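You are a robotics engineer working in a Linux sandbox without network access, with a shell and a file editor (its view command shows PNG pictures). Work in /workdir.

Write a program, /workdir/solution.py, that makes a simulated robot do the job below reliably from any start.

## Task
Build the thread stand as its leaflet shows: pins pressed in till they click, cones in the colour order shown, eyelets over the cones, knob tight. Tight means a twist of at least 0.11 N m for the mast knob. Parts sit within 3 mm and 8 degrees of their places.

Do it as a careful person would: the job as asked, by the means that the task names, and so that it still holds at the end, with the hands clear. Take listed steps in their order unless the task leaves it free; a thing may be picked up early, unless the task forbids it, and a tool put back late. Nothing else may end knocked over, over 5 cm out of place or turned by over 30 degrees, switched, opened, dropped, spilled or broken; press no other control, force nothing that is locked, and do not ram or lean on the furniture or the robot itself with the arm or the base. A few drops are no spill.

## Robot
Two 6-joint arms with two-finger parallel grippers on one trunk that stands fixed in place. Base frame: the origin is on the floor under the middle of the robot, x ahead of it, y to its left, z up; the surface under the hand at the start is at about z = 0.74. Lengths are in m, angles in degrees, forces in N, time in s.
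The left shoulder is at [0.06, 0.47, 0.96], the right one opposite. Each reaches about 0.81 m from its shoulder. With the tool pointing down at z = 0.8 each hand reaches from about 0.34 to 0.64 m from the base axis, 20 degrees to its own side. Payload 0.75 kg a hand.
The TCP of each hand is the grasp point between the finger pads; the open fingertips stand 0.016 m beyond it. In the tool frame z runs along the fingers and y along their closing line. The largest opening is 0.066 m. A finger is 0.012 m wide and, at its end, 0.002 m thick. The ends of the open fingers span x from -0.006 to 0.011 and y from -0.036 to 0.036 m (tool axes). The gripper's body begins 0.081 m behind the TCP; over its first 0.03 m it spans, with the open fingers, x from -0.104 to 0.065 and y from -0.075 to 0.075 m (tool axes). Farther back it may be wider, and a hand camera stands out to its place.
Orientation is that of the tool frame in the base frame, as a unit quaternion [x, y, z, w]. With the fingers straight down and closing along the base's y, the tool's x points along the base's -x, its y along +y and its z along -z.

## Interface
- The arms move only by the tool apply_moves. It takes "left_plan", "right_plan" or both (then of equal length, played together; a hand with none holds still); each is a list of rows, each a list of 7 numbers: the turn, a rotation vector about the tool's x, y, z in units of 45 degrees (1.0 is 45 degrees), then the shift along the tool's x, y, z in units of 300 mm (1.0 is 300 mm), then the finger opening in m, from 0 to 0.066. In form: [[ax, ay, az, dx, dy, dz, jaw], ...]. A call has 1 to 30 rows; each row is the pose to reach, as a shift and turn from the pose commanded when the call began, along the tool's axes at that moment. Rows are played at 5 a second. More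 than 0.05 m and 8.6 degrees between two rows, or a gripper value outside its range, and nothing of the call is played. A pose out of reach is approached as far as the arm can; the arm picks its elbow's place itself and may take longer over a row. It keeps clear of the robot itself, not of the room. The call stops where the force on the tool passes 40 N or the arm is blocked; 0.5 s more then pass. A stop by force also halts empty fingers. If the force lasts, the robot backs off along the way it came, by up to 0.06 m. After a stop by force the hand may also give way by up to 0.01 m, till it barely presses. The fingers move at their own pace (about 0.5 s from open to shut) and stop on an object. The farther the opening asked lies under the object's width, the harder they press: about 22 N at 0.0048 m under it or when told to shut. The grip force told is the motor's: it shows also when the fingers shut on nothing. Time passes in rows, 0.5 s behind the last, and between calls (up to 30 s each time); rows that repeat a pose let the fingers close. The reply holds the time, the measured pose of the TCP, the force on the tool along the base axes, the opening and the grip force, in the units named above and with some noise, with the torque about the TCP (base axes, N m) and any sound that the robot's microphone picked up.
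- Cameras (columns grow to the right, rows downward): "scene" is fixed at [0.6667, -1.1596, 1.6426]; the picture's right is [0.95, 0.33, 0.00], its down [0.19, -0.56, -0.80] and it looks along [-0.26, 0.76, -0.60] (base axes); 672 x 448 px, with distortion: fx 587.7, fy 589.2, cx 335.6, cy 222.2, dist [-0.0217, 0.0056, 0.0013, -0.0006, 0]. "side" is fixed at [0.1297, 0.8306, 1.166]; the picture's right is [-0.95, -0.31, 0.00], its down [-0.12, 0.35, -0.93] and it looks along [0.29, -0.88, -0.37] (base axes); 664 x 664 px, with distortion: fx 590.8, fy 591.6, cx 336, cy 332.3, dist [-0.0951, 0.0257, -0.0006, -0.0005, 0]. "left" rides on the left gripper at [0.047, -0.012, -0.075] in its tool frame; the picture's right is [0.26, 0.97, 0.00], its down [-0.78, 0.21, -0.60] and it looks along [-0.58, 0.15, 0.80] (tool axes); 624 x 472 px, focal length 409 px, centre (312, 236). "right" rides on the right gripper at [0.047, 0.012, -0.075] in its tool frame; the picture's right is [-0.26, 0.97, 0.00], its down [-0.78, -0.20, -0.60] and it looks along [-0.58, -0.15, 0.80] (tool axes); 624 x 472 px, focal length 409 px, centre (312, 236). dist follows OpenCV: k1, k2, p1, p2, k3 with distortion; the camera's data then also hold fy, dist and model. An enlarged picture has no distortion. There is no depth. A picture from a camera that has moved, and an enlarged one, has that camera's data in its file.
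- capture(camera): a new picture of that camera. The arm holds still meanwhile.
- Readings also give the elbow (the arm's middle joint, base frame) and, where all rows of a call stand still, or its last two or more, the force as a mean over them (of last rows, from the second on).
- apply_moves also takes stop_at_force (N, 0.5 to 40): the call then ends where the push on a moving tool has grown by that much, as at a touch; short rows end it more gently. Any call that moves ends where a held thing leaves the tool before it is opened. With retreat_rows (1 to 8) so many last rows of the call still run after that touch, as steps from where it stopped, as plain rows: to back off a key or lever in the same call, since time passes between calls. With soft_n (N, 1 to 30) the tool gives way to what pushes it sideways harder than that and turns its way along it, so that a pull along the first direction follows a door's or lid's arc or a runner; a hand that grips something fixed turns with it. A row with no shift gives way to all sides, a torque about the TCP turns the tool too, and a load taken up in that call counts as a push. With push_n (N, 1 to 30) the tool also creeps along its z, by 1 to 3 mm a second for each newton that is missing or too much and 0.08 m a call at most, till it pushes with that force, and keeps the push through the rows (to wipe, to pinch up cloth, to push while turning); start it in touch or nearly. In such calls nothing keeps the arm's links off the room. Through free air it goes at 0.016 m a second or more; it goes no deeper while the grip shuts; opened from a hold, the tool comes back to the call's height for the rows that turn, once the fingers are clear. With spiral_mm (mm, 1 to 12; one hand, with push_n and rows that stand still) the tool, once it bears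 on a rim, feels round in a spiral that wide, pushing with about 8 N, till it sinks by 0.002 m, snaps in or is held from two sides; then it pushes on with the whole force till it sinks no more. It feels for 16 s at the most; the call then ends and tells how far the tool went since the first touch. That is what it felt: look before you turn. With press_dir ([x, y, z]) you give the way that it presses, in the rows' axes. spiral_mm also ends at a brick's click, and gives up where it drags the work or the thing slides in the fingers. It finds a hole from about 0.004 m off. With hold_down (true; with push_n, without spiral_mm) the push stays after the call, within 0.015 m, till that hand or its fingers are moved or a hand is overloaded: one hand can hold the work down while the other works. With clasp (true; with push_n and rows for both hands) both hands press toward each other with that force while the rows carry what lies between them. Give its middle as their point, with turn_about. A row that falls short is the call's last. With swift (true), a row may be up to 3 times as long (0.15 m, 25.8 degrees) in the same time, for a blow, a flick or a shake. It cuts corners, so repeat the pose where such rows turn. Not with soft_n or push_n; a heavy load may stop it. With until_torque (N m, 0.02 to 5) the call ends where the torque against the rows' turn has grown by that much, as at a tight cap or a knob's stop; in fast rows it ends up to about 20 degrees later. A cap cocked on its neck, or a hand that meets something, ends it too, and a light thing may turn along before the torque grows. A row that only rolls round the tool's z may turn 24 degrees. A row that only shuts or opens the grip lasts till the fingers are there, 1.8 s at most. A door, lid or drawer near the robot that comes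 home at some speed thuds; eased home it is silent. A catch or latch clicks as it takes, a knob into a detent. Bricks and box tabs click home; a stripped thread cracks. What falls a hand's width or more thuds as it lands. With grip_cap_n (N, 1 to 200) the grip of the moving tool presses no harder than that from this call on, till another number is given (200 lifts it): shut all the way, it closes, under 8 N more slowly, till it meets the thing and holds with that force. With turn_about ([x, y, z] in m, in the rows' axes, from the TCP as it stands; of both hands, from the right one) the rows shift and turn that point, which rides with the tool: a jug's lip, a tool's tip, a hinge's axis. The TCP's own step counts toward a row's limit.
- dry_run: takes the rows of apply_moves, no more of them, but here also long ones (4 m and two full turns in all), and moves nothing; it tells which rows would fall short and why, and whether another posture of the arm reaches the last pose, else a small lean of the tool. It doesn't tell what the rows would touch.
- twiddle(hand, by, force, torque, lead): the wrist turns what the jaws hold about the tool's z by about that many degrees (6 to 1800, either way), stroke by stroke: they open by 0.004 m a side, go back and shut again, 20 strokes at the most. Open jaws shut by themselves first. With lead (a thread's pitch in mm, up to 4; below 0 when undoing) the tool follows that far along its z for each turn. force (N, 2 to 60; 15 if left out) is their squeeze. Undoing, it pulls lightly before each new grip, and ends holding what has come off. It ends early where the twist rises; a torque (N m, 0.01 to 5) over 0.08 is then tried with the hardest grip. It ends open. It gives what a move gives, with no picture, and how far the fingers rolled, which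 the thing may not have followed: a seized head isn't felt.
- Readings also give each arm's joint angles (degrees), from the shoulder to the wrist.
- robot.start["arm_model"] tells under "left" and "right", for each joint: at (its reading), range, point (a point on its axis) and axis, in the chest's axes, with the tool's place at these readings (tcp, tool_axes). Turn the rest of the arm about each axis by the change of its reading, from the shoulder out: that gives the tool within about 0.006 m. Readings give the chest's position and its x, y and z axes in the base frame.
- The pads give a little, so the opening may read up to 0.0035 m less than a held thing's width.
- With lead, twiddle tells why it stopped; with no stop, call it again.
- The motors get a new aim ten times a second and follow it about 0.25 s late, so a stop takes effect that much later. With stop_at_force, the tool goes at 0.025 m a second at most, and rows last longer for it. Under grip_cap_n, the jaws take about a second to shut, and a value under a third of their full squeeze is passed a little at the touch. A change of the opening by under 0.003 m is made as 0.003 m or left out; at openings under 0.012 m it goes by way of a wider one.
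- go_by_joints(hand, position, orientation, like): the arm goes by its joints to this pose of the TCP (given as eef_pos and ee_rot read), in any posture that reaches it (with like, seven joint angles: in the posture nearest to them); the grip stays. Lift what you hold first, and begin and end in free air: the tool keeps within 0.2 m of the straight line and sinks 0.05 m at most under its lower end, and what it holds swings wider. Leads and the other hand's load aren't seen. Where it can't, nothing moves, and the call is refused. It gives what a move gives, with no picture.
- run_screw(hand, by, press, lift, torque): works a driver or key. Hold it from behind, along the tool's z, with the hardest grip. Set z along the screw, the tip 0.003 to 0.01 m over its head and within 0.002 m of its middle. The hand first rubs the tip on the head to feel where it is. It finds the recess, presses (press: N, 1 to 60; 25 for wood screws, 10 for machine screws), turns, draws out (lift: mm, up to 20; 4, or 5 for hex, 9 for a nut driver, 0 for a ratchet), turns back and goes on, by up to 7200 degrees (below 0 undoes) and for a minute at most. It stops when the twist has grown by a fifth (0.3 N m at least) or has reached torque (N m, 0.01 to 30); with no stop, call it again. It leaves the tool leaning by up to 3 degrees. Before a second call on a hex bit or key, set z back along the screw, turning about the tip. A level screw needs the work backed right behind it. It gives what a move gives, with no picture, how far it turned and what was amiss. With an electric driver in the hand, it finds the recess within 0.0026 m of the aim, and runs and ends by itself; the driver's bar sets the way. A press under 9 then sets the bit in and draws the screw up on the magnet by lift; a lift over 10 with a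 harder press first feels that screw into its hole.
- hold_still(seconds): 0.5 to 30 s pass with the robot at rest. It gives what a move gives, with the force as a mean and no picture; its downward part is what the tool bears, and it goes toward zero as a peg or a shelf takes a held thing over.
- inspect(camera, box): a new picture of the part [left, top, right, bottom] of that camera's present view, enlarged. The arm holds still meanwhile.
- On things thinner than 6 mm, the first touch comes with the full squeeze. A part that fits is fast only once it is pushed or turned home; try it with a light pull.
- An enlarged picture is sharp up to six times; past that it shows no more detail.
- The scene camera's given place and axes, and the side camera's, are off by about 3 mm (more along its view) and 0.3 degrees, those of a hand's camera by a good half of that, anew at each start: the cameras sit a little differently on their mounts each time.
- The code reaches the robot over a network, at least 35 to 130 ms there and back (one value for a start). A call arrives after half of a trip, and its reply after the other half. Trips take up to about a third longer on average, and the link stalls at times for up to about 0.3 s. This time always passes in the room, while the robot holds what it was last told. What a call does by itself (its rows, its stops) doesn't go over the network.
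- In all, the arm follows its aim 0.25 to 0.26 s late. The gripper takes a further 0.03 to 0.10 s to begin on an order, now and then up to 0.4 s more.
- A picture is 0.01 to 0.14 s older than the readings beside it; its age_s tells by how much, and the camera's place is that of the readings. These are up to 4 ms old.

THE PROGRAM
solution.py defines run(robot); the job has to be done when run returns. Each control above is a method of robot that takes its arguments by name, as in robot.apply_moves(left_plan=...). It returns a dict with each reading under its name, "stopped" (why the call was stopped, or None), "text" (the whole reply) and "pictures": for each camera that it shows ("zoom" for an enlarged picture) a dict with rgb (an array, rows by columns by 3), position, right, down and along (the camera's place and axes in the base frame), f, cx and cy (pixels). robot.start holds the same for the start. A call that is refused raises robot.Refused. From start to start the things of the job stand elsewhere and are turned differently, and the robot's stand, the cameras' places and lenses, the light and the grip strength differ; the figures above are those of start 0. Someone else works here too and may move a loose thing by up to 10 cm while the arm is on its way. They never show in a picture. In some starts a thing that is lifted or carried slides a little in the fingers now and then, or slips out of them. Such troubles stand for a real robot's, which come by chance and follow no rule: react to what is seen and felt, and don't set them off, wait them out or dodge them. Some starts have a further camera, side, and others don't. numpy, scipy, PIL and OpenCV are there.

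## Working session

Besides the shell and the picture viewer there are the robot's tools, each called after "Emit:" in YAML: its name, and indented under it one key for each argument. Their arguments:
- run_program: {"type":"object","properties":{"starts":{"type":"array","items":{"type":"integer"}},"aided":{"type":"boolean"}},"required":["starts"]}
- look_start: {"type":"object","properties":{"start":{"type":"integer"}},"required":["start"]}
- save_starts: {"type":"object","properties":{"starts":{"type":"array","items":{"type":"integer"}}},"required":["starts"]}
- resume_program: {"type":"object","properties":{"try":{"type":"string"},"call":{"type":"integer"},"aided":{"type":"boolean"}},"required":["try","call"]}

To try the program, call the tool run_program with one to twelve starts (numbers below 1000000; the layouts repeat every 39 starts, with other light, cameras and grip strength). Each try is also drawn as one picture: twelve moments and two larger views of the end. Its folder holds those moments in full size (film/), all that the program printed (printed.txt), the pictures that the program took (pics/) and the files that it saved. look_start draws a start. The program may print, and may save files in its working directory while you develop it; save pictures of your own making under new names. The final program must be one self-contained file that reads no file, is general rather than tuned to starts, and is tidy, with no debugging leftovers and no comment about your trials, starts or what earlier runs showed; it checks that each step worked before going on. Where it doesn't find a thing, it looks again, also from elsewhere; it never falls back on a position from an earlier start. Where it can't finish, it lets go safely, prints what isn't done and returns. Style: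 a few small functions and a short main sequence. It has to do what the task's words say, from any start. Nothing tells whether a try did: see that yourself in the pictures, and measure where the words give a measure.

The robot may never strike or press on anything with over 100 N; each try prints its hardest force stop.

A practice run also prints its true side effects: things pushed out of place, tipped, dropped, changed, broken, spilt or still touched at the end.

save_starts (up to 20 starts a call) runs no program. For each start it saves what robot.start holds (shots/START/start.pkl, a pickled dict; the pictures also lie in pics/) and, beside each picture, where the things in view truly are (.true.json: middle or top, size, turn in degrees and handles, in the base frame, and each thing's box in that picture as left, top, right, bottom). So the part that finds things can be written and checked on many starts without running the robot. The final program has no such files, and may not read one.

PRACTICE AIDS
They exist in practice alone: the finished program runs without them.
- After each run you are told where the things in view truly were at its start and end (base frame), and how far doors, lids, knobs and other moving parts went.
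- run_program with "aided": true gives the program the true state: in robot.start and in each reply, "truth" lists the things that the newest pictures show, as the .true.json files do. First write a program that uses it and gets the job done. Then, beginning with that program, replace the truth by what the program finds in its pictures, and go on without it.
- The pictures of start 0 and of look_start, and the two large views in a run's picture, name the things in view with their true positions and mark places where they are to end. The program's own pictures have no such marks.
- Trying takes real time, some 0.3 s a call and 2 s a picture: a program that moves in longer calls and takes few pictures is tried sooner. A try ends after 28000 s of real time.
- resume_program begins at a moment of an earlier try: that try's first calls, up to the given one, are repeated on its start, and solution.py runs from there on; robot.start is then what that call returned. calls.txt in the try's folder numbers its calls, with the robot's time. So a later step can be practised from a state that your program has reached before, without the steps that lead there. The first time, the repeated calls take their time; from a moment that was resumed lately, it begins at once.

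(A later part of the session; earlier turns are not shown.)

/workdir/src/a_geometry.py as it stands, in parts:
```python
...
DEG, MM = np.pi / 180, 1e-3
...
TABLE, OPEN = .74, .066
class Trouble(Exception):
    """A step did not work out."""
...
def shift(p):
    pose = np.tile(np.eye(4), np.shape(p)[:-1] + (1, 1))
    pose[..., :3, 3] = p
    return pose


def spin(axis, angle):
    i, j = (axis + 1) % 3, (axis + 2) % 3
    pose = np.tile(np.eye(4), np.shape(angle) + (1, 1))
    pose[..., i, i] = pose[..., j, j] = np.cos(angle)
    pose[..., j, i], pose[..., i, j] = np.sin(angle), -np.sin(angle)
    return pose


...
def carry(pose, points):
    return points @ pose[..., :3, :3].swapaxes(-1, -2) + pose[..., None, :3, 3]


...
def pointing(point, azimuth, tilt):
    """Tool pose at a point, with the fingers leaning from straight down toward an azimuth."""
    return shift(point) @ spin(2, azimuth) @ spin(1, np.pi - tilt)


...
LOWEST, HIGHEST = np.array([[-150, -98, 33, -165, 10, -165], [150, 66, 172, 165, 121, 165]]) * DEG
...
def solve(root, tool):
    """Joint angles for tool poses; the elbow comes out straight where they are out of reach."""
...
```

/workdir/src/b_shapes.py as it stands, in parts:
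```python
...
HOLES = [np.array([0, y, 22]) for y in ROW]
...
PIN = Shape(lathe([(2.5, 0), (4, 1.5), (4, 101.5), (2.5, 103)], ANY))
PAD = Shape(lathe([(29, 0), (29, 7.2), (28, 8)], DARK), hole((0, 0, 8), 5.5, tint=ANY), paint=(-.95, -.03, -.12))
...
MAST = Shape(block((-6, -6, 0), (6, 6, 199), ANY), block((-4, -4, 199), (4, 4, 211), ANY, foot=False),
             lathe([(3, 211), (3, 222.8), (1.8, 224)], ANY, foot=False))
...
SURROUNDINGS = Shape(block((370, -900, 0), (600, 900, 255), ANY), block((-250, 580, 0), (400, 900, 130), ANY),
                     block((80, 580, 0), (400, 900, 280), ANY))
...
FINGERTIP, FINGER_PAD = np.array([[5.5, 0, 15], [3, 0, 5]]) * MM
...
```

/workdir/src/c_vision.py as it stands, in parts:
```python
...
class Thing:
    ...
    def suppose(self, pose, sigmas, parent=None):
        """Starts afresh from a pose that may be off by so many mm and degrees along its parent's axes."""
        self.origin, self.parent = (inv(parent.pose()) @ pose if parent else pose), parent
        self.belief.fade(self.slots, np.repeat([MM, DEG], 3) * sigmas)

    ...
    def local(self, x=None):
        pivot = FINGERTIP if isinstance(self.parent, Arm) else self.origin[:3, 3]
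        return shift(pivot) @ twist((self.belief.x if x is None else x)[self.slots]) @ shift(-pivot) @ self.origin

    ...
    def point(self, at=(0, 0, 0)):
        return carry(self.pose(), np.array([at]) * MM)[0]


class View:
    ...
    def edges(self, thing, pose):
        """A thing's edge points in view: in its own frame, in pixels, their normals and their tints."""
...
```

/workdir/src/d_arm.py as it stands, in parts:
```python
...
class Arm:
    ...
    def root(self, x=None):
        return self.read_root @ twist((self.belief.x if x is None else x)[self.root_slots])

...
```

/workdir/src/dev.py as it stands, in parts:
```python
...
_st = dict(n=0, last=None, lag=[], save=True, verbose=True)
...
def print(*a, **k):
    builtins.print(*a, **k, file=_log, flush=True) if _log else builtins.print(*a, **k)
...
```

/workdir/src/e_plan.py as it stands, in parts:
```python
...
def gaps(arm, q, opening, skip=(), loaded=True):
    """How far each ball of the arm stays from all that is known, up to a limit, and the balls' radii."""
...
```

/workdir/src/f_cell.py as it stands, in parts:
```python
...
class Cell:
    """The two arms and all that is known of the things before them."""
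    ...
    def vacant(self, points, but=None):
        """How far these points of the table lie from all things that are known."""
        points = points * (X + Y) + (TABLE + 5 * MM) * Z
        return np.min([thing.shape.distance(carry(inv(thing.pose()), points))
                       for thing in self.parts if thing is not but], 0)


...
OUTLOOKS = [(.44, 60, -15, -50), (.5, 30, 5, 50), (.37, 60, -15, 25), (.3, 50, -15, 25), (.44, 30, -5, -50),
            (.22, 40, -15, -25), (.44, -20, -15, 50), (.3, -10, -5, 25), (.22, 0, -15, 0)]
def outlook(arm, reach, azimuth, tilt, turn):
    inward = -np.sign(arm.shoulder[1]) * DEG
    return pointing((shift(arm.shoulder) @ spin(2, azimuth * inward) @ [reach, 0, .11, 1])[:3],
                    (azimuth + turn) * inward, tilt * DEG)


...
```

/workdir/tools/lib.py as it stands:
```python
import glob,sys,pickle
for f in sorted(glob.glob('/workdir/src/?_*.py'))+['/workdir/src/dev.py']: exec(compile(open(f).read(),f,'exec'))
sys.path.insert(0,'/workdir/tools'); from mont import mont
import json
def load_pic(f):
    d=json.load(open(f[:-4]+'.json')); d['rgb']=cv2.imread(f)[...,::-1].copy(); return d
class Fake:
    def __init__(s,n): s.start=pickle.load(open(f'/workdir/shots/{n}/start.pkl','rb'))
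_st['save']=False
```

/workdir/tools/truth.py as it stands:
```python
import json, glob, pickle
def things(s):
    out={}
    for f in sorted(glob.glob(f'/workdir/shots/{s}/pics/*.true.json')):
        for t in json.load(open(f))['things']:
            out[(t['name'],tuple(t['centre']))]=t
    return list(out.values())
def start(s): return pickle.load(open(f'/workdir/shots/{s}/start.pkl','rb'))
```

```bash
cd /workdir; cat > src/g_grasp.py <<'EOF'


# ------------------------------------------------------------------ grasps

def grips(heights, tilts, anchor, azimuths=(0,), offsets=(0,)):
    """Tool poses in a part's frame that bring a point of the fingers to its axis."""
    return np.array([pointing(np.array([0, offset, height]) * MM, azimuth * DEG, tilt * DEG) @ shift(-anchor)
                     for height, tilt, azimuth, offset in product(heights, tilts, azimuths, offsets)])


def handling(width, likeness, *poses):
    """A part's width in mm, the turn in degrees that leaves it the same, and its grips."""
    return SimpleNamespace(width=width * MM, turns=spin(2, np.arange(0, 360, likeness) * DEG), grips=np.concatenate(poses))


LOW_TILTS = (12, 24, 33, 41, 48)
HANDLING = {PIN: handling(8, 12, grips([52], (28, 37, 46, 55), FINGER_PAD), grips([64], (62, 70), FINGERTIP)),
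            PAD: handling(58, 12, grips([4.4], LOW_TILTS, FINGERTIP)),
            HOLDER: handling(39, 12, grips([22], LOW_TILTS, FINGER_PAD)),
            BOBBIN: handling(21, 12, grips([4.4], LOW_TILTS, FINGERTIP)),
            MAST: handling(12, 90, grips([140], (28, 37, 46, 55), FINGER_PAD), grips([110], (62, 70), FINGERTIP)),
            BAR: handling(18, 360, grips([4.6], LOW_TILTS, FINGERTIP, (90, -90), (-24, 0, 24))),
            KNOB: handling(24, 12, grips([6.5], LOW_TILTS, FINGERTIP)),
            **dict.fromkeys(CONES.values(), handling(45, 12, grips([86], (*LOW_TILTS, 56), FINGER_PAD)))}


class Seat:
    """A place for a part on a parent thing, in mm; it mates over a depth and is let go at a height."""

    def __init__(self, parent, at, depth=0, turned=np.eye(4), final=True):
        self.parent, self.local, self.depth, self.final = parent, shift(np.array(at) * MM) @ turned, depth * MM, final

    def pose(self, height=0.):
        return shift(height * Z) @ self.parent.pose() @ self.local


def opening(thing, spare):
    return min(HANDLING[thing.shape].width + spare, OPEN)


def rate(arm, thing, pose, lift, holds=None, skip=()):
    """What it costs to hold a thing at a pose, by grip and turn; infinite where the arm can't come, lift and leave."""
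    ways = HANDLING[thing.shape]
    tools = pose @ ways.turns @ (ways.grips if holds is None else holds)[:, None]
    stops = np.stack([shift(k * lift * Z) @ tools for k in (0, .5, 1)] + [tools @ shift(-k * Z) for k in (.025, .05)], 2)
    q = solve(arm.root(), stops)
    margins = np.minimum(q - LOWEST, HIGHEST - q).min(2)
    costs = np.exp(-np.maximum(margins, 0) / (8 * DEG)).sum(-1) + .25 * q[:, :, 0, 3] ** 2 + .3 * tools[..., 2, 2]
    fine = (margins > 1.5 * DEG).all(-1) & (np.ptp(q, axis=2).max(-1) < 45 * DEG) & (tools[..., 2, 2] < -.2)
    if fine.any():
        gap, radii = gaps(arm, q[fine], opening(thing, .016), skip, loaded=False)
        costs[fine] += .03 * (np.maximum(1 - gap / np.minimum(3 * radii, .018), 0) ** 2).sum((1, 2))
        fine[fine] = (gap > np.minimum(.3 * radii - .5 * MM, 3.5 * MM)).all((1, 2))
    return np.where(fine, costs + .3, np.inf)


def rate_seat(arm, thing, seat, holds=None):
    return rate(arm, thing, seat.pose(), seat.depth + .02, holds, skip=[thing])


def relays(thing):
    """Places where one hand may leave a thing for the next."""
    cell = thing.cell
    if thing.shape is PIN:
        seats = [Seat(cell.base, at - 13 * Z, 13, final=False) for at in HOLES]
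        return [seat for seat in seats if min(norm(pin.point() - seat.pose()[:3, 3]) for pin in cell.pins) > .02]
    turns = [spin(2, k * np.pi / 4) for k in range(8)]
    rests = {MAST: [turn @ shift([-.11, 0, .006]) @ spin(1, np.pi / 2) for turn in turns], BAR: turns}
    seats = [Seat(cell.base, (x, y, 0), 0, rest, final=False) for rest in rests.get(thing.shape, turns[:1])
             for x in (-100, -140, -180) for y in range(-200, 201, 40)]
    outlines = carry(np.array([seat.pose() for seat in seats]), thing.shape.edges[::7, 0])
    on_table = carry(inv(cell.base.pose()), outlines)[..., 0].min(1) > -.225
    room = np.minimum(cell.vacant(outlines, thing).min(1), .04) * on_table
    merit = room - .05 * np.abs(outlines[..., 1].mean(1)) + cell.random.uniform(0, .004, len(seats))
    return [seats[k] for k in np.argsort(-merit)[:10] if room[k] > .015]


def plan(thing, goal):
    """The cost, arm and grip with which to take a thing, and the seat to bring it to: the goal or a relay."""
    cell, holder = thing.cell, thing.parent if isinstance(thing.parent, Arm) else None
    holds = inv(thing.local())[None] if holder else None
    first = {holder: np.zeros(1)} if holder else {arm: rate(arm, thing, thing.pose(), .045).min(1) for arm in cell.arms}
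    options = [(*cheapest(first[arm] + rate_seat(arm, thing, goal, holds).min(1)), arm, goal) for arm in first]
    if min(option[0] for option in options) > 4:
        last = {arm: rate_seat(arm, thing, goal).min(1) for arm in cell.arms}
        for seat in relays(thing):
            middle = {arm: rate_seat(arm, thing, seat).min(1) for arm in cell.arms}
            onward = min(min((middle[arm] + last[arm]).min() for arm in cell.arms), 50) + 3
            for arm in first:
                there = rate_seat(arm, thing, seat, holds).min(1) if holder else middle[arm]
                options.append((*cheapest(first[arm] + there + onward), arm, seat))
    cost, grip, arm, seat = min(options, key=lambda option: option[0])
    if np.isinf(cost):
        raise Trouble(f'no way to bring the {thing.name} to its place')
    return cost, arm, grip, seat


def cheapest(costs):
    return costs.min(), costs.argmin()
EOF
cat > tools/feas.py <<'EOF'
exec(open('/workdir/tools/off.py').read())
import json
_st['verbose']=False
def true_cell(n):
    c=Cell(Fake(n)); T=true_things(n); by=lambda s:[t for t in T if t['name']==s]
    bx,by_=PLATE[n]; c.base.suppose(shift([bx,by_,TABLE]),0); c.rest.shape=SURROUNDINGS; c.rest.suppose(c.base.pose(),0)
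    c.leaflet.suppose(c.base.pose()@shift([.15,-.02,.005])@spin(1,30*DEG),0)
    at=lambda t:shift([*t['centre'][:2],TABLE])
    for g,s in((c.pads,'felt pad'),(c.holders,'cone holder'),(c.cones,'overlock cone'),([c.bobbin],'wound bobbin')):
        for k,t in zip(g,by(s)): k.suppose(at(t),0)
    t=by('guide bar')[0]; c.bar.suppose(at(t)@spin(2,(t[YAW]+90)*DEG)@shift(.0289*X),0)
    t=by('mast')[0]; c.rack.suppose(at(t)@spin(2,(t[YAW]+90)*DEG)@shift(.1*Y),0); c.mast.suppose(c.rack.pose()@shift([0,-.1,.004]),0,c.rack)
    for k,p in enumerate(c.pins): p.suppose(c.rack.pose()@shift([0,.1-.05*k,.004]),0,c.rack)
    r=np.random.default_rng(n)
    while True:
        p=c.base.point((r.uniform(-190,-70) if r.random()<.7 else r.uniform(105,120),r.uniform(-260,260),0))
        if c.vacant(p[None])>.03: break
    c.knob.suppose(shift(p),0)
    for a in c.arms: a.reading=solve(a.root(),outlook(a,*OUTLOOKS[-1]))
    return c
if __name__=='__main__':
    print(true_things(1)[0])
EOF
python tools/feas.py; grep -rn "0.085\|PLATE" tools/*.py | head -5; cat tools/plot2.py | head -30
```

```text
{'name': 'felt pad', 'centre': [0.453, -0.196, 0.744], 'size': [0.058, 0.055, 0.008], 'yaw': 162.0, 'tilt': 0, 'foot_top_z': [0.74, 0.748], 'box': [330, 414, 375, 442]}
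tools/feas.py:6:    bx,by_=PLATE[n]; c.base.suppose(shift([bx,by_,TABLE]),0); c.rest.shape=SURROUNDINGS; c.rest.suppose(c.base.pose(),0)
import sys; sys.path.insert(0,'tools')
from truth import *; import numpy as np, cv2
im=np.full((700,1400,3),255,np.uint8)
P=lambda x,y:(int(700-y*1000),int(760-x*1000))
col={'felt pad':(0,0,0),'cone holder':(200,150,0),'overlock cone':(0,0,220),'mast':(0,160,0),'guide bar':(200,0,200),'wound bobbin':(0,160,255),'spool pin':(120,120,120)}
for x in np.arange(.1,.8,.1): cv2.line(im,P(x,-.7),P(x,.7),(220,220,220)); cv2.putText(im,f'{x:.1f}',P(x,.69),0,.4,(0,0,0))
for y in np.arange(-.6,.7,.1): cv2.line(im,P(0,y),P(.8,y),(220,220,220)); cv2.putText(im,f'{y:.1f}',P(.07,y),0,.4,(0,0,0))
names=set(); yaws={}
for s in range(39):
    for t in things(s):
        names.add(t['name'])
        if t['name'] in col:
            cv2.circle(im,P(*t['centre'][:2]),5,col[t['name']],-1); yaws.setdefault(t['name'],[]).append(t['yaw'])
            if t['name']=='guide bar':
                a=np.radians(t['yaw']); c=np.array(t['centre'][:2]); d=.14*np.array([np.cos(a),np.sin(a)]); cv2.line(im,P(*(c-d)),P(*(c+d)),col[t['name']])
for sy in(.47,-.47):
    for r in(.6,.7): cv2.circle(im,P(.06,sy),int(r*1000),(150,150,255),1)
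cv2.imwrite('view/a.png',im); print(names); print(sorted(yaws['guide bar'])); print(sorted(yaws['mast']))
for s in range(0,39,3):
    S=start(s); print(s,np.round(S['left_eef_pos'],2),np.round(S['right_eef_pos'],2),np.round(S['left_ee_rot'],2),np.round(S['pictures']['scene']['position'],2),'side' in S['pictures'])
```

```bash
cd /workdir && ls && wc -l src/*.py && cat src/a_geometry.py src/b_shapes.py
```

```text
build.py
exp
pics
runs
shots
solution.py
src
src_old1
src_old2
start0
tools
view
  162 src/a_geometry.py
  139 src/b_shapes.py
  255 src/c_vision.py
  160 src/d_arm.py
   35 src/dev.py
   82 src/e_plan.py
  132 src/f_cell.py
   99 src/g_grasp.py
 1064 total
"""Builds the thread stand of the leaflet with two arms and their hand cameras."""
from contextlib import suppress
from copy import copy
from itertools import product
from types import SimpleNamespace

import cv2
import numpy as np
from numpy.linalg import inv, norm
from scipy.sparse.csgraph import dijkstra
from scipy.spatial.distance import cdist
from scipy.spatial.transform import Rotation

DEG, MM = np.pi / 180, 1e-3
X, Y, Z = np.eye(3)
TABLE, OPEN = .74, .066


class Trouble(Exception):
    """A step did not work out."""


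# ---------------------------------------------------------------- geometry

def shift(p):
    pose = np.tile(np.eye(4), np.shape(p)[:-1] + (1, 1))
    pose[..., :3, 3] = p
    return pose


def spin(axis, angle):
    i, j = (axis + 1) % 3, (axis + 2) % 3
    pose = np.tile(np.eye(4), np.shape(angle) + (1, 1))
    pose[..., i, i] = pose[..., j, j] = np.cos(angle)
    pose[..., j, i], pose[..., i, j] = np.sin(angle), -np.sin(angle)
    return pose


def twist(v):
    pose = shift(v[:3])
    pose[:3, :3] = cv2.Rodrigues(np.array(v[3:], float))[0]
    return pose


def untwist(pose):
    return np.concatenate([pose[..., :3, 3], Rotation.from_matrix(pose[..., :3, :3]).as_rotvec()], -1)


def carry(pose, points):
    return points @ pose[..., :3, :3].swapaxes(-1, -2) + pose[..., None, :3, 3]


def unit(v):
    return v / np.maximum(norm(v, axis=-1, keepdims=True), 1e-12)


def heading(v):
    return np.arctan2(v[..., 1], v[..., 0])


def wrap(angle):
    return (angle + np.pi) % (2 * np.pi) - np.pi


def pointing(point, azimuth, tilt):
    """Tool pose at a point, with the fingers leaning from straight down toward an azimuth."""
    return shift(point) @ spin(2, azimuth) @ spin(1, np.pi - tilt)


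def slopes(function, x, step=1e-5):
    here = function(x)
    return np.stack([(function(x + step * e) - here) / step for e in np.eye(len(x))], -1)


# -------------------------------------------------------------- kinematics

SHOULDERS = {'left': np.array([.06, .47, .96]), 'right': np.array([.06, -.47, .96])}
UPPER, FORE, HAND = np.array([.05955, 0, .3]), .3, .19974
LINKS = [(2, 0 * Z), (1, 0 * Z), (1, UPPER), (2, FORE * Z), (1, 0 * Z), (2, 0 * Z)]
CRANK = np.arctan2(UPPER[0], UPPER[2])
LOWEST, HIGHEST = np.array([[-150, -98, 33, -165, 10, -165], [150, 66, 172, 165, 121, 165]]) * DEG
MASSES = [(1, .79, .75 * UPPER), (2, .32, .106 * Z), (3, .41, -.049 * Z), (4, .115, .047 * Z),
          (5, .74, np.array([-.019, 0, .105]))]


def chain(root, q):
    """Poses of the six joints and of the tool, from the pose of the shoulder."""
    poses = [root]
    for k, (axis, offset) in enumerate(LINKS):
        poses.append(poses[-1] @ shift(offset) @ spin(axis, q[..., k]))
    return poses[1:] + [poses[-1] @ shift(HAND * Z)]


def levers(poses, point):
    """How fast a point that rides with the tool moves with each joint."""
    return np.stack([np.cross(pose[..., :3, axis], point - pose[..., :3, 3])
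                     for pose, (axis, _) in zip(poses, LINKS)], -1)


def weight_torques(q):
    poses, torques = chain(np.eye(4), q), np.zeros(np.shape(q))
    for link, mass, at in MASSES:
        centre = poses[link][..., :3, :3] @ at + poses[link][..., :3, 3]
        for k in range(1, link + 1):
            axis, lever = poses[k][..., :3, LINKS[k][0]], centre - poses[k][..., :3, 3]
            torques[..., k] += 9.81 * mass * (axis[..., 1] * lever[..., 0] - axis[..., 0] * lever[..., 1])
    return torques


def solve(root, tool):
    """Joint angles for tool poses; the elbow comes out straight where they are out of reach."""
    tool = inv(root) @ tool
    wrist = tool[..., :3, 3] - HAND * tool[..., :3, 2]
    waist, upper = heading(wrist), norm(UPPER)
    bend = np.arccos(np.clip(((wrist ** 2).sum(-1) - upper ** 2 - FORE ** 2) / (2 * upper * FORE), -1, 1))
    lean = (np.arctan2(norm(wrist[..., :2], axis=-1), wrist[..., 2])
            - np.arctan2(FORE * np.sin(bend), upper + FORE * np.cos(bend)))
    rest = spin(1, -lean - bend) @ spin(2, -waist) @ tool
    return np.stack([waist, lean - CRANK, bend + CRANK, heading(rest[..., :, 2]),
                     np.arccos(np.clip(rest[..., 2, 2], -1, 1)), np.arctan2(rest[..., 2, 1], -rest[..., 2, 0])], -1)


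def reachable(q):
    return ((q > LOWEST) & (q < HIGHEST)).all(-1)


# ------------------------------------------------------------------ belief

class Belief:
    """One Kalman filter over the arms' reading errors and the poses of all things."""

    def __init__(self):
        self.x, self.cov = np.zeros(0), np.zeros((0, 0))

    def add(self, sigmas):
        slots = len(self.x) + np.arange(len(sigmas))
        self.x, self.cov = np.pad(self.x, (0, len(slots))), np.pad(self.cov, (0, len(slots)))
        self.fade(slots, sigmas)
        return slots

    def fade(self, slots, sigmas, keep=0.):
        """Forgets these values, or all but a share of them."""
        self.x[slots] *= keep
        self.cov[slots] *= keep
        self.cov[:, slots] *= keep
        self.cov[slots, slots] += (1 - keep ** 2) * np.square(sigmas)

    def predict(self, pose_of, slots):
        """A pose that depends on these values, its slopes and its covariance."""
        def varied(values):
            x = self.x.copy()
            x[slots] = values
            return untwist(inv(pose) @ pose_of(x))
        pose, jacobian = pose_of(self.x), np.zeros((6, len(self.x)))
        jacobian[:, slots] = slopes(varied, self.x[slots])
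        return pose, jacobian, jacobian @ self.cov @ jacobian.T + np.diag(np.repeat([.1 * MM, .02 * DEG], 3) ** 2)

    def correct(self, jacobian, before, change, after):
        gain = self.cov @ jacobian.T @ inv(before)
        self.x += gain @ change
        self.cov -= gain @ (before - after) @ gain.T
        self.cov = (self.cov + self.cov.T) / 2


# ------------------------------------------------------------------ shapes
# An edge point is a row of five vectors: its place, its direction, the normals of the two faces that
# meet there, and the way in which the colour changes on leaving the thing (zero where any way will do).

ANY, DARK = np.zeros(3), np.ones(3) / 3
COOL = np.array([1, -.5, -.5])


def edge_rows(*columns):
    return np.stack(np.broadcast_arrays(*columns), -2).reshape(-1, 5, 3)


def around(count, offset=0.):
    angle = (np.arange(count) + offset) * 2 * np.pi / count
    return np.stack([np.cos(angle), np.sin(angle), 0 * angle], -1)


def stroke(a, b, spacing):
    count = int(np.clip(norm(b - a, axis=-1).max() / spacing, 2, 36))
    return a + np.multiply.outer((np.arange(count) + .5) / count, b - a)


def lathe(profile, tint, at=(0, 0, 0), foot=True):
    """Edges and bulk of a round body, from its (radius, height) pairs in mm, bottom up."""
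    (r, z), at = np.array(profile).T * MM, np.array(at) * MM
    faces = np.r_[[[0, -1]], unit(np.c_[np.diff(z), -np.diff(r)]), [[0, 1]]]
    edges = []
    for k in range(not foot, len(r)):
        out = around(int(np.clip(r[k] / (.4 * MM), 14, 56)))
        below, above = (out * a + Z * b for a, b in faces[k:k + 2])
        edges.append(edge_rows(at + out * r[k] + Z * z[k], np.cross(Z, out), below, above, tint))
    for k in range(len(r) - 1):
        a, b = (at + around(60) * r[i] + Z * z[i] for i in (k, k + 1))
        sides = (around(60, half) * faces[k + 1, 0] + Z * faces[k + 1, 1] for half in (-.5, .5))
        edges.append(edge_rows(stroke(a, b, 2.5 * MM), unit(b - a), *sides, tint))
    bulk = [[*(at + Z * (z[k] + z[k + 1]) / 2), 0, 0, (z[k + 1] - z[k]) / 2, max(r[k:k + 2])] for k in range(len(r) - 1)]
    return np.concatenate(edges), bulk, []


def block(low, high, tint, foot=True):
    """Edges and bulk of a box between two corners in mm."""
    middle, half = (np.add(high, low) * MM / 2, np.subtract(high, low) * MM / 2)
    edges = []
    for k, a, b in product(range(3), (-1, 1), (-1, 1)):
        along, first, second = np.roll(np.eye(3), -k, 0) * [[1], [a], [b]]
        if foot or (first + second)[2] >= 0:
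            centre = middle + (first + second) * half
            edges.append(edge_rows(stroke(centre - along * half, centre + along * half, 3 * MM), along, first, second, tint))
    return np.concatenate(edges), [[*middle, *half, 0]], []


def hole(at, size, square=False, tint=DARK):
    """The rim of a hole in a top face; its half width and place are in mm."""
    out = around(4 if square else 16)
    along = np.cross(Z, out)
    rim = stroke(out - along, out + along, .45) if square else out
    probes = (at + np.r_[around(6) * (size + 3.5), [0 * Z]]) * MM if tint is DARK else []
    return edge_rows((at + rim * size) * MM, along, Z + out * 1e-3, 0 * Z, tint), [], probes


class Shape:
    """A part's edges, its bulk as rounded boxes, its dark holes and its colour against the table's."""

    def __init__(self, *pieces, paint=(0, 0, 0)):
        self.edges, self.bulk, self.holes = (np.array([row for piece in pieces for row in piece[k]]) for k in range(3))
        self.span, self.paint = norm(self.edges[:, 0], axis=1).max(), np.array(paint)
        self.round = all(row[6] for row in self.bulk)

    def outline(self, eye):
        """Places, directions, outward directions and tints of the edge points that face an eye."""
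        place, along, first, second, tint = self.edges.transpose(1, 0, 2)
        facing = [((eye - place) * face).sum(1) > 0 for face in (first, second)]
        crease = facing[0] & facing[1] & ((first * second).sum(1) < .5)
        keep = (facing[0] != facing[1]) | crease
        outward = np.where(second.any(1)[:, None], first + second, first * [1, 1, 0])
        return place[keep], along[keep], unit(outward[keep]), (tint * ~crease[:, None])[keep]

    def distance(self, points):
        gap = np.abs(points[..., None, :] - self.bulk[:, :3]) - self.bulk[:, 3:6]
        side = norm(np.maximum(gap[..., :2], 0), axis=-1) + np.minimum(gap[..., :2].max(-1), 0) - self.bulk[:, 6]
        return (np.hypot(np.maximum(side, 0), np.maximum(gap[..., 2], 0))
                + np.minimum(np.maximum(side, gap[..., 2]), 0)).min(-1)

    def hides(self, eye, points):
        """Whether the bulk lies between an eye and each point."""
        half = self.bulk[:, 3:6] + .9 * self.bulk[:, 6:] * (X + Y) - .5 * MM
        rays = (eye - points)[:, None] + 1e-9
        middle, reach = (self.bulk[:, :3] - points[:, None]) / rays, np.abs(half / rays)
        return (np.maximum((middle - reach).max(-1), .01) < np.minimum((middle + reach).min(-1), 1)).any(-1)


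def cone(paint):
    return Shape(lathe([(24.8, 4), (27.8, 16), (21.5, 96), (13, 104)], ANY, foot=False),
                 lathe([(11.5, 104), (11.3, 110)], ANY, foot=False), hole((0, 0, 110), 8.8), paint=paint)


ROW = (129, 43, -43, -129)
HOLES = [np.array([0, y, 22]) for y in ROW]
SOCKET, PEG = np.array([60, 0, 22]), np.array([60, -129, 22])
BASE = Shape(block((-42, -170, 0), (78, 170, 22), COOL, foot=False), hole(SOCKET, 6.1, square=True),
             *(hole(at, 4.1) for at in HOLES), lathe([(2.5, 0), (2.5, 18)], ANY, PEG, foot=False), paint=(.04, -.12, -.06))
RACK = Shape(block((-35, -122, 0), (35, 122, 33.5), -COOL, foot=False), paint=(-.2, .27, .27))
PIN = Shape(lathe([(2.5, 0), (4, 1.5), (4, 101.5), (2.5, 103)], ANY))
PAD = Shape(lathe([(29, 0), (29, 7.2), (28, 8)], DARK), hole((0, 0, 8), 5.5, tint=ANY), paint=(-.95, -.03, -.12))
HOLDER = Shape(lathe([(21, 0), (17.7, 33), (15.4, 37)], COOL), hole((0, 0, 37), 4.5), paint=(-.24, -.69, -.27))
BOBBIN = Shape(lathe([(10.5, 0), (10.5, 9)], ANY), hole((0, 0, 9), 3.1), paint=(-.18, -.02, -.08))
MAST = Shape(block((-6, -6, 0), (6, 6, 199), ANY), block((-4, -4, 199), (4, 4, 211), ANY, foot=False),
             lathe([(3, 211), (3, 222.8), (1.8, 224)], ANY, foot=False))
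CONES = {'pink': cone((.08, .38, -.2)), 'red': cone((-.56, 1.23, -.16)), 'purple': cone((-.32, .33, -.69)),
         'cream': cone((.22, .02, .05))}
BAR = Shape(block((-9, -140, 0), (9, 140, 12), -DARK, foot=False), hole((0, 0, 12), 4.3, square=True),
            *(block((-53, y - 4, 0), (-9, y + 4, 4.4), -DARK, foot=False) for y in ROW),
            *(lathe([(6.7, 0), (6.7, 4.8)], -COOL, (-60, y, 0)) for y in ROW), paint=(.26, -.02, -.065))
KNOB = Shape(lathe([(12.2, 3), (12.2, 13.2)], DARK), hole((0, 0, 13.2), 3.3, tint=ANY), paint=(-.85, -.04, -.1))
LEAFLET = Shape((block((0, -210, 0), (.1, 210, 297), ANY)[0], block((0, -210, 0), (90, 210, 297), ANY)[1], []))
UNSEEN = Shape(block((450, -700, 0), (850, 700, 250), ANY), block((200, -700, 0), (850, 700, 120), ANY))
SURROUNDINGS = Shape(block((370, -900, 0), (600, 900, 255), ANY), block((-250, 580, 0), (400, 900, 130), ANY),
                     block((80, 580, 0), (400, 900, 280), ANY))

# A finger's corners from the tip to the root, and its carriage; y counts from half the opening.
FINGER = np.array([[-1.3, .6, 16], [8.6, .6, 16], [8.6, 2.1, 16], [-1.3, 2.1, 16],
                   [-21.4, 5.7, -41.4], [19.3, 5.7, -41.4], [19.3, 30.2, -41.4], [-21.4, 30.2, -41.4]]) * MM
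FINGERTIP, FINGER_PAD = np.array([[5.5, 0, 15], [3, 0, 5]]) * MM
CARRIAGE = np.array(list(product((-24, 22), (4, 50), (-48, -70)))) * MM


def open_fingers():
    """The edges of the open fingers as their own camera sees them."""
    pieces = []
    for side, (first, second, share) in product((-1, 1), [(0, 1, 1), (0, 4, .6), (2, 6, .4)]):
        corners = (FINGER + Y * OPEN / 2) * [1, side, 1]
        a, b = corners[first], corners[first] + share * (corners[second] - corners[first])
        eye = unit([.047, 0, -.075] - a)
        out = np.cross(eye, unit(b - a))
        out *= np.sign(out @ (a - corners.mean(0)))
        pieces.append((edge_rows(stroke(a, b, MM), unit(b - a), .1 * out + eye, .1 * out - eye, DARK), [], []))
    return Shape(*pieces)
```

```bash
cd /workdir && cat src/c_vision.py
```

```text
# ------------------------------------------------------------------ vision

TONES = np.array([[1, 3, 0], [1, -3, 3], [1, 0, -3]], np.float32) / 3


def camera_pose(picture):
    pose = shift(picture['position'])
    pose[:3, :3] = Rotation.from_matrix(np.transpose([picture[k] for k in ('right', 'down', 'along')])).as_matrix()
    return pose


class Thing:
    """A part whose pose is estimated: in the room, on another thing or in a hand."""

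    def __init__(self, cell, name, shape):
        self.cell, self.belief, self.name, self.shape = cell, cell.belief, name, shape
        self.slots, self.origin, self.parent = cell.belief.add(np.zeros(6)), shift(-Z), None
        cell.things.append(self)

    def suppose(self, pose, sigmas, parent=None):
        """Starts afresh from a pose that may be off by so many mm and degrees along its parent's axes."""
        self.origin, self.parent = (inv(parent.pose()) @ pose if parent else pose), parent
        self.belief.fade(self.slots, np.repeat([MM, DEG], 3) * sigmas)

    @property
    def known(self):
        return self.origin[2, 3] > -1

    def ancestry(self):
        """The places in the belief on which the pose depends."""
        return np.r_[self.slots, self.parent.ancestry()] if self.parent else self.slots

    def local(self, x=None):
        pivot = FINGERTIP if isinstance(self.parent, Arm) else self.origin[:3, 3]
        return shift(pivot) @ twist((self.belief.x if x is None else x)[self.slots]) @ shift(-pivot) @ self.origin

    def pose(self, x=None):
        return self.parent.pose(x) @ self.local(x) if self.parent else self.local(x)

    def point(self, at=(0, 0, 0)):
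        return carry(self.pose(), np.array([at]) * MM)[0]


class View:
    """A picture of a hand camera."""

    def __init__(self, arm, picture):
        self.arm, self.rgb = arm, picture['rgb']
        self.image = cv2.GaussianBlur(self.rgb.astype(np.float32), (0, 0), .8)
        self.f, self.centre = picture['f'], np.array([picture['cx'], picture['cy']]) - .5
        self.size = np.array(self.rgb.shape[1::-1])
        self.q, self.gap = solve(arm.read_root, camera_pose(picture) @ inv(arm.read_mount)), arm.gap
        self.other_hand = body(arm.other, arm.other.joints(), arm.other.gap, loaded=False)
        self.mask_fingers()

    def mask_fingers(self):
        self.clear = np.ones(self.rgb.shape[:2], np.uint8)
        for side, part in product((-1, 1), (FINGER, CARRIAGE)):
            corners = self.pixels(carry(inv(self.arm.mount()), (part + Y * self.gap / 2) * [1, side, 1]))
            cv2.fillConvexPoly(self.clear, cv2.convexHull(np.clip(corners, -2e4, 2e4).astype(np.int32)), 0)
        self.clear = cv2.erode(self.clear, np.ones((3, 3), np.uint8), iterations=int(self.f / 100))

    def camera(self, x=None):
        return self.arm.pose(x, self.q) @ self.arm.mount(x)

    def pixels(self, points):
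        return points[..., :2] / np.maximum(points[..., 2:], 2 * MM) * self.f + self.centre

    def sample(self, image, uv):
        flat = uv.astype(np.float32).reshape(-1, max(uv.shape[-2], 1), 2)
        values = cv2.remap(image, flat, None, cv2.INTER_LINEAR) if flat.size else np.zeros(0)
        return values.reshape(uv.shape[:-1] + image.shape[2:])

    def tones(self, uv):
        """Lightness and two hues at these pixels, against those of the table."""
        return np.log(self.sample(self.image, uv) + 6) @ TONES - self.arm.table_tone

    def on_level(self, z):
        """A grid of the picture's clear pixels, and where their rays meet a level."""
        camera, uv = self.camera(), np.argwhere(self.clear[::4, ::4])[:, ::-1] * 4
        rays = (uv - self.centre) / self.f @ camera[:3, :2].T + camera[:3, 2]
        return uv, camera[:3, 3] + rays * (z - camera[2, 3]) / np.minimum(rays[:, 2:], -.01)

    def shows(self, points, but=None):
        """Which points, in the camera's frame, are in the picture with nothing known before them."""
        uv, camera = self.pixels(points), self.camera()
        seen = (self.sample(self.clear, uv) > 0) & ((uv > 3) & (uv < self.size - 4)).all(1)
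        seen[seen] = in_sight(self.arm.cell, camera[:3, 3], carry(camera, points[seen]), self.other_hand, but)
        return seen

    def edges(self, thing, pose):
        """A thing's edge points in view: in its own frame, in pixels, their normals and their tints."""
        place, along, outward, tint = thing.shape.outline(inv(pose)[:3, 3])
        uv, ahead, outside = (self.pixels(carry(pose, place + 1e-4 * step)) for step in (0, along, outward))
        normal = unit(ahead - uv) @ [[0, 1], [-1, 0]]
        normal *= np.sign(((outside - uv) * normal).sum(1))[:, None]
        seen = self.shows(carry(pose, place), thing)
        return place[seen], uv[seen], normal[seen], tint[seen]


def in_sight(cell, eye, points, balls, but=None):
    """Which points an eye sees past some balls and the known things."""
    rays, centres = unit(points - eye), balls[0] - eye
    along = np.clip(rays @ centres.T, 0, norm(points - eye, axis=1)[:, None])
    seen = ((centres ** 2).sum(1) - 2 * along * (rays @ centres.T) + along ** 2 > (1.15 * balls[1]) ** 2).all(1)
    for thing in cell.parts:
        if thing is not but and thing.known and seen.any():
            back = inv(thing.pose())
            seen[seen] = ~thing.shape.hides(carry(back, eye[None])[0], carry(back, points[seen]))
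    return seen


def contrast(change, tint):
    return np.where(tint.any(-1), (change * tint).sum(-1), norm(change, axis=-1) / 3 ** .5)


def rough_fit(view, thing, pose, root):
    """Tries poses over the likely range; returns the best, in standard deviations, and the step in pixels."""
    place, uv, normal, tint = (a[::len(a) // 150 + 1] for a in view.edges(thing, pose))
    moves = slopes(lambda w: view.pixels(carry(pose @ twist(root @ w), place)), np.zeros(6))
    _, spans, ways = np.linalg.svd((moves * normal[..., None]).sum(1), full_matrices=False)
    spans = 3.5 * spans[:4] / np.sqrt(len(uv) / 2)
    step = next(s for s in 1.5 * 1.15 ** np.arange(60) if np.prod(2 * np.round(spans / s) + 1) < 12000)
    trials = np.array(list(product(*(np.arange(-round(s / step), round(s / step) + 1) * step * 3.5 / s for s in spans))))
    trials = trials[norm(trials, axis=1) < 4] @ ways[:4]
    image = cv2.GaussianBlur(view.image, (0, 0), .45 * step)
    at = uv + (moves @ trials.T).transpose(2, 0, 1)
    strength = contrast(view.sample(image, at + .8 * step * normal) - view.sample(image, at - .8 * step * normal), tint)
    score = (np.tanh(strength / 12) * view.sample(view.clear, at)).mean(1) - .004 * (trials ** 2).sum(1)
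    return trials[score.argmax()], step


def nearest_edges(view, uv, normal, tint, reach):
    """For each point, how far along its normal the picture's edge lies, and how sure that is."""
    steps = np.arange(-reach - 1, reach + 2)[:, None]
    profile = sum(view.sample(view.image, (uv + k * normal @ [[0, 1], [-1, 0]])[:, None] + steps * normal[:, None])
                  for k in (-1, 0, 1)) / 3
    strength = contrast((profile[:, 2:] - profile[:, :-2]) / 2, tint[:, None])
    best = np.clip((strength * np.exp(-.7 * (steps[1:-1, 0] / reach) ** 2)).argmax(1), 1, 2 * reach - 1)
    a, b, c = (strength[np.arange(len(uv)), best + k] for k in (-1, 0, 1))
    offset = best - reach + np.clip((a - c) / 2 / np.minimum(a - 2 * b + c, -1e-6), -1, 1)
    return offset, np.clip((b - 1) / 3, 0, 1) * (b >= np.maximum(a, c))


def align(view, thing, pose, spread):
    """Fits a thing to a picture: the change of its pose, its new covariance and the share of edges met."""
    root = np.linalg.cholesky(spread)
    if len(view.edges(thing, pose)[0]) < 12:
        return None, None, 0
    w, step = rough_fit(view, thing, pose, root)
    slack = np.hypot(.5, .12 * MM * view.f / norm(pose[:3, 3]))
    for reach in np.ceil(np.geomspace(max(2.5 * step, 4 * slack), 4 * slack, 5)).astype(int):
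        place, uv, normal, tint = view.edges(thing, pose @ twist(root @ w))
        if len(uv) < 12:
            return None, None, 0
        miss, sure = nearest_edges(view, uv, normal, tint, reach)
        rates = slopes(lambda v: (view.pixels(carry(pose @ twist(root @ v), place)) * normal).sum(1), w)
        for scale in (1, .5, .3):
            weight = sure / (1 + (miss / (scale * reach)) ** 2) ** 2 / slack ** 2 * min(1, 60 / len(uv))
            certainty = rates.T @ (rates * weight[:, None]) + np.eye(6)
            change = np.linalg.solve(certainty, rates.T @ (weight * miss) - w)
            w, miss = w + change, miss - rates @ change
    met = sure * (np.abs(miss) < 3 * slack)
    TRACE(view, uv + normal * (rates @ change)[:, None], met, w)  # dev
    return root @ w, root @ inv(certainty) @ root.T, met.mean() * (norm(w) < 6)


def measure(view, thing, least=.45):
    """Corrects the belief by how a thing shows in a picture; gives the share of its edges met, if enough."""
    slots = np.union1d(view.arm.ancestry(), thing.ancestry())
    pose, jacobian, spread = thing.belief.predict(lambda x: inv(view.camera(x)) @ thing.pose(x), slots)
    change, after, share = align(view, thing, pose, spread)
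    NOTE(thing, share, change, after, least)  # dev
    if share >= least:
        thing.belief.correct(jacobian, spread, change, after)
    return share * (share >= least)


def calibrate(arm, views):
    """Finds how a camera sits on its hand, from where it shows the open fingers, and how it shows the table."""
    view, fingers = copy(views[0]), SimpleNamespace(shape=open_fingers())
    view.image, view.shows = np.max([v.image for v in views], 0), lambda points, _: points[:, 2] > 0
    view.clear = np.ones_like(view.clear)
    pose, jacobian, spread = arm.belief.predict(lambda x: inv(arm.mount(x)), arm.mount_slots)
    change, after, share = align(view, fingers, pose, spread)
    fingers.name = 'fingers'; NOTE(fingers, share, change, after, .6)  # dev
    if share > .6:
        arm.belief.correct(jacobian, spread, change, after + np.diag(np.repeat([.4 * MM, .1 * DEG], 3) ** 2))
    tones = []
    for view in views:
        view.mask_fingers()
        uv, spots = view.on_level(TABLE)
        tones.append(view.tones(uv)[(np.abs(spots[:, :2] - [.44, 0]) < [.15, .55]).all(1)])
    arm.table_tone = np.median(np.concatenate(tones), 0)


def probes(shape, rest, random):
    """Points inside a resting thing, on the table around it and in its holes."""
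    cloud = random.uniform(-1, 1, (60000, 3)) * (shape.span + .02)
    inside = carry(rest, cloud[shape.distance(cloud) < -2 * MM])
    cloud *= X + Y
    gap = np.min([shape.distance(carry(inv(rest), cloud + Z * z)) for z in (4 * MM, 20 * MM)], 0)
    holes = carry(rest, shape.holes) if len(shape.holes) == 7 and rest[2, 2] > .9 else np.zeros((0, 3))
    return np.r_[inside[:24], cloud[np.argsort(np.abs(gap - 5 * MM - .1 * shape.span))[:21]], holes]


def likeness(view, shape, points, spots):
    """How well a picture bears out that a thing rests at each spot (x, y, turn), and how much of it it would show."""
    back, marks = inv(view.camera()), np.zeros((2, len(spots)))
    places = spots * (X + Y) + TABLE * Z
    near = view.sample(view.clear, view.pixels(carry(back, places[:, None] + shape.span * around(5)))).any(1)
    near |= view.sample(view.clear, view.pixels(carry(back, places + points[-1, 2] * Z))) > 0
    if near.any():
        poses = (back @ shift(places[near]) @ spin(2, spots[near, 2])).astype(np.float32)
        uv = view.pixels(carry(poses, points.astype(np.float32)))
        seen, found = view.sample(view.clear, uv), view.tones(uv)
        lights = np.sort(np.where(seen[:, 24:45], found[:, 24:45, 0], 9), 1)
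        found[..., 0] -= lights[np.arange(len(uv)), seen[:, 24:45].sum(1) // 2, None]
        body = np.exp(-(((found[:, :24] - shape.paint) / ([.35, .08, .08] + .25 * np.abs(shape.paint))) ** 2).sum(-1))
        ring = np.exp(-((found[:, 24:45] / [.35, .07, .07]) ** 2).sum(-1))
        hole = np.clip(1.5 * (np.sort(found[:, 45:-1, 0])[:, 1] - found[:, -1, 0]), .15, 1) if len(points) > 45 else 1
        shown = seen[:, :24].mean(1) * np.sqrt(seen[:, 24:45].mean(1)) * seen[:, 45:].all(1)
        marks[:, near] = (body * seen[:, :24]).mean(1) * np.sqrt((ring * seen[:, 24:45]).mean(1)) * hole * (shown > 0), shown
    return marks


def sightings(cell, views, shape, rest, middle, reach):
    """Poses, likeliest first, at which a thing of this shape may rest within reach of a point of the table."""
    def score(spots):
        borne_out, shown = sum(likeness(view, shape, points, spots) for view in views)
        return borne_out / (shown + .5)

    points, pool = probes(shape, rest, cell.random), np.zeros((1, 3))
    for view in views:
        spots = view.on_level(TABLE + points[-1, 2])[1]
        spots[:, 2] = cell.random.uniform(-np.pi, np.pi, len(spots))
        spots = np.r_[spots[(np.abs(spots[:, :2] - middle[:2]) < reach).all(1)], pool[:1]]
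        pool = np.r_[pool, spots[np.argsort(-likeness(view, shape, points, spots)[0])[:200]]]
    spots = apart(pool, score(pool), .1 * shape.span + 2 * MM)[:80]
    for size in np.geomspace(.15 * shape.span, MM, 8):
        steps = cell.random.normal(0, size, (12, len(spots), 3)) * [1, 1, 1 / shape.span]
        trials = spots + steps * (np.arange(12) > 0)[:, None, None]
        scores = score(trials.reshape(-1, 3)).reshape(12, -1)
        spots = trials[scores.argmax(0), np.arange(len(spots))]
    spots = apart(spots, scores.max(0), .02)
    SIGHT(np.c_[score(spots), spots] if len(spots) else [])  # dev
    return [shift([x, y, TABLE]) @ spin(2, turn) @ rest for x, y, turn in spots]


def apart(spots, scores, distance):
    """The spots that score, best first, without those near a better one."""
    spots = spots[np.argsort(-scores)[:(scores > .03).sum()]]
    return spots[~np.tril(cdist(spots[:, :2], spots[:, :2]) < distance, -1).any(1)]
```

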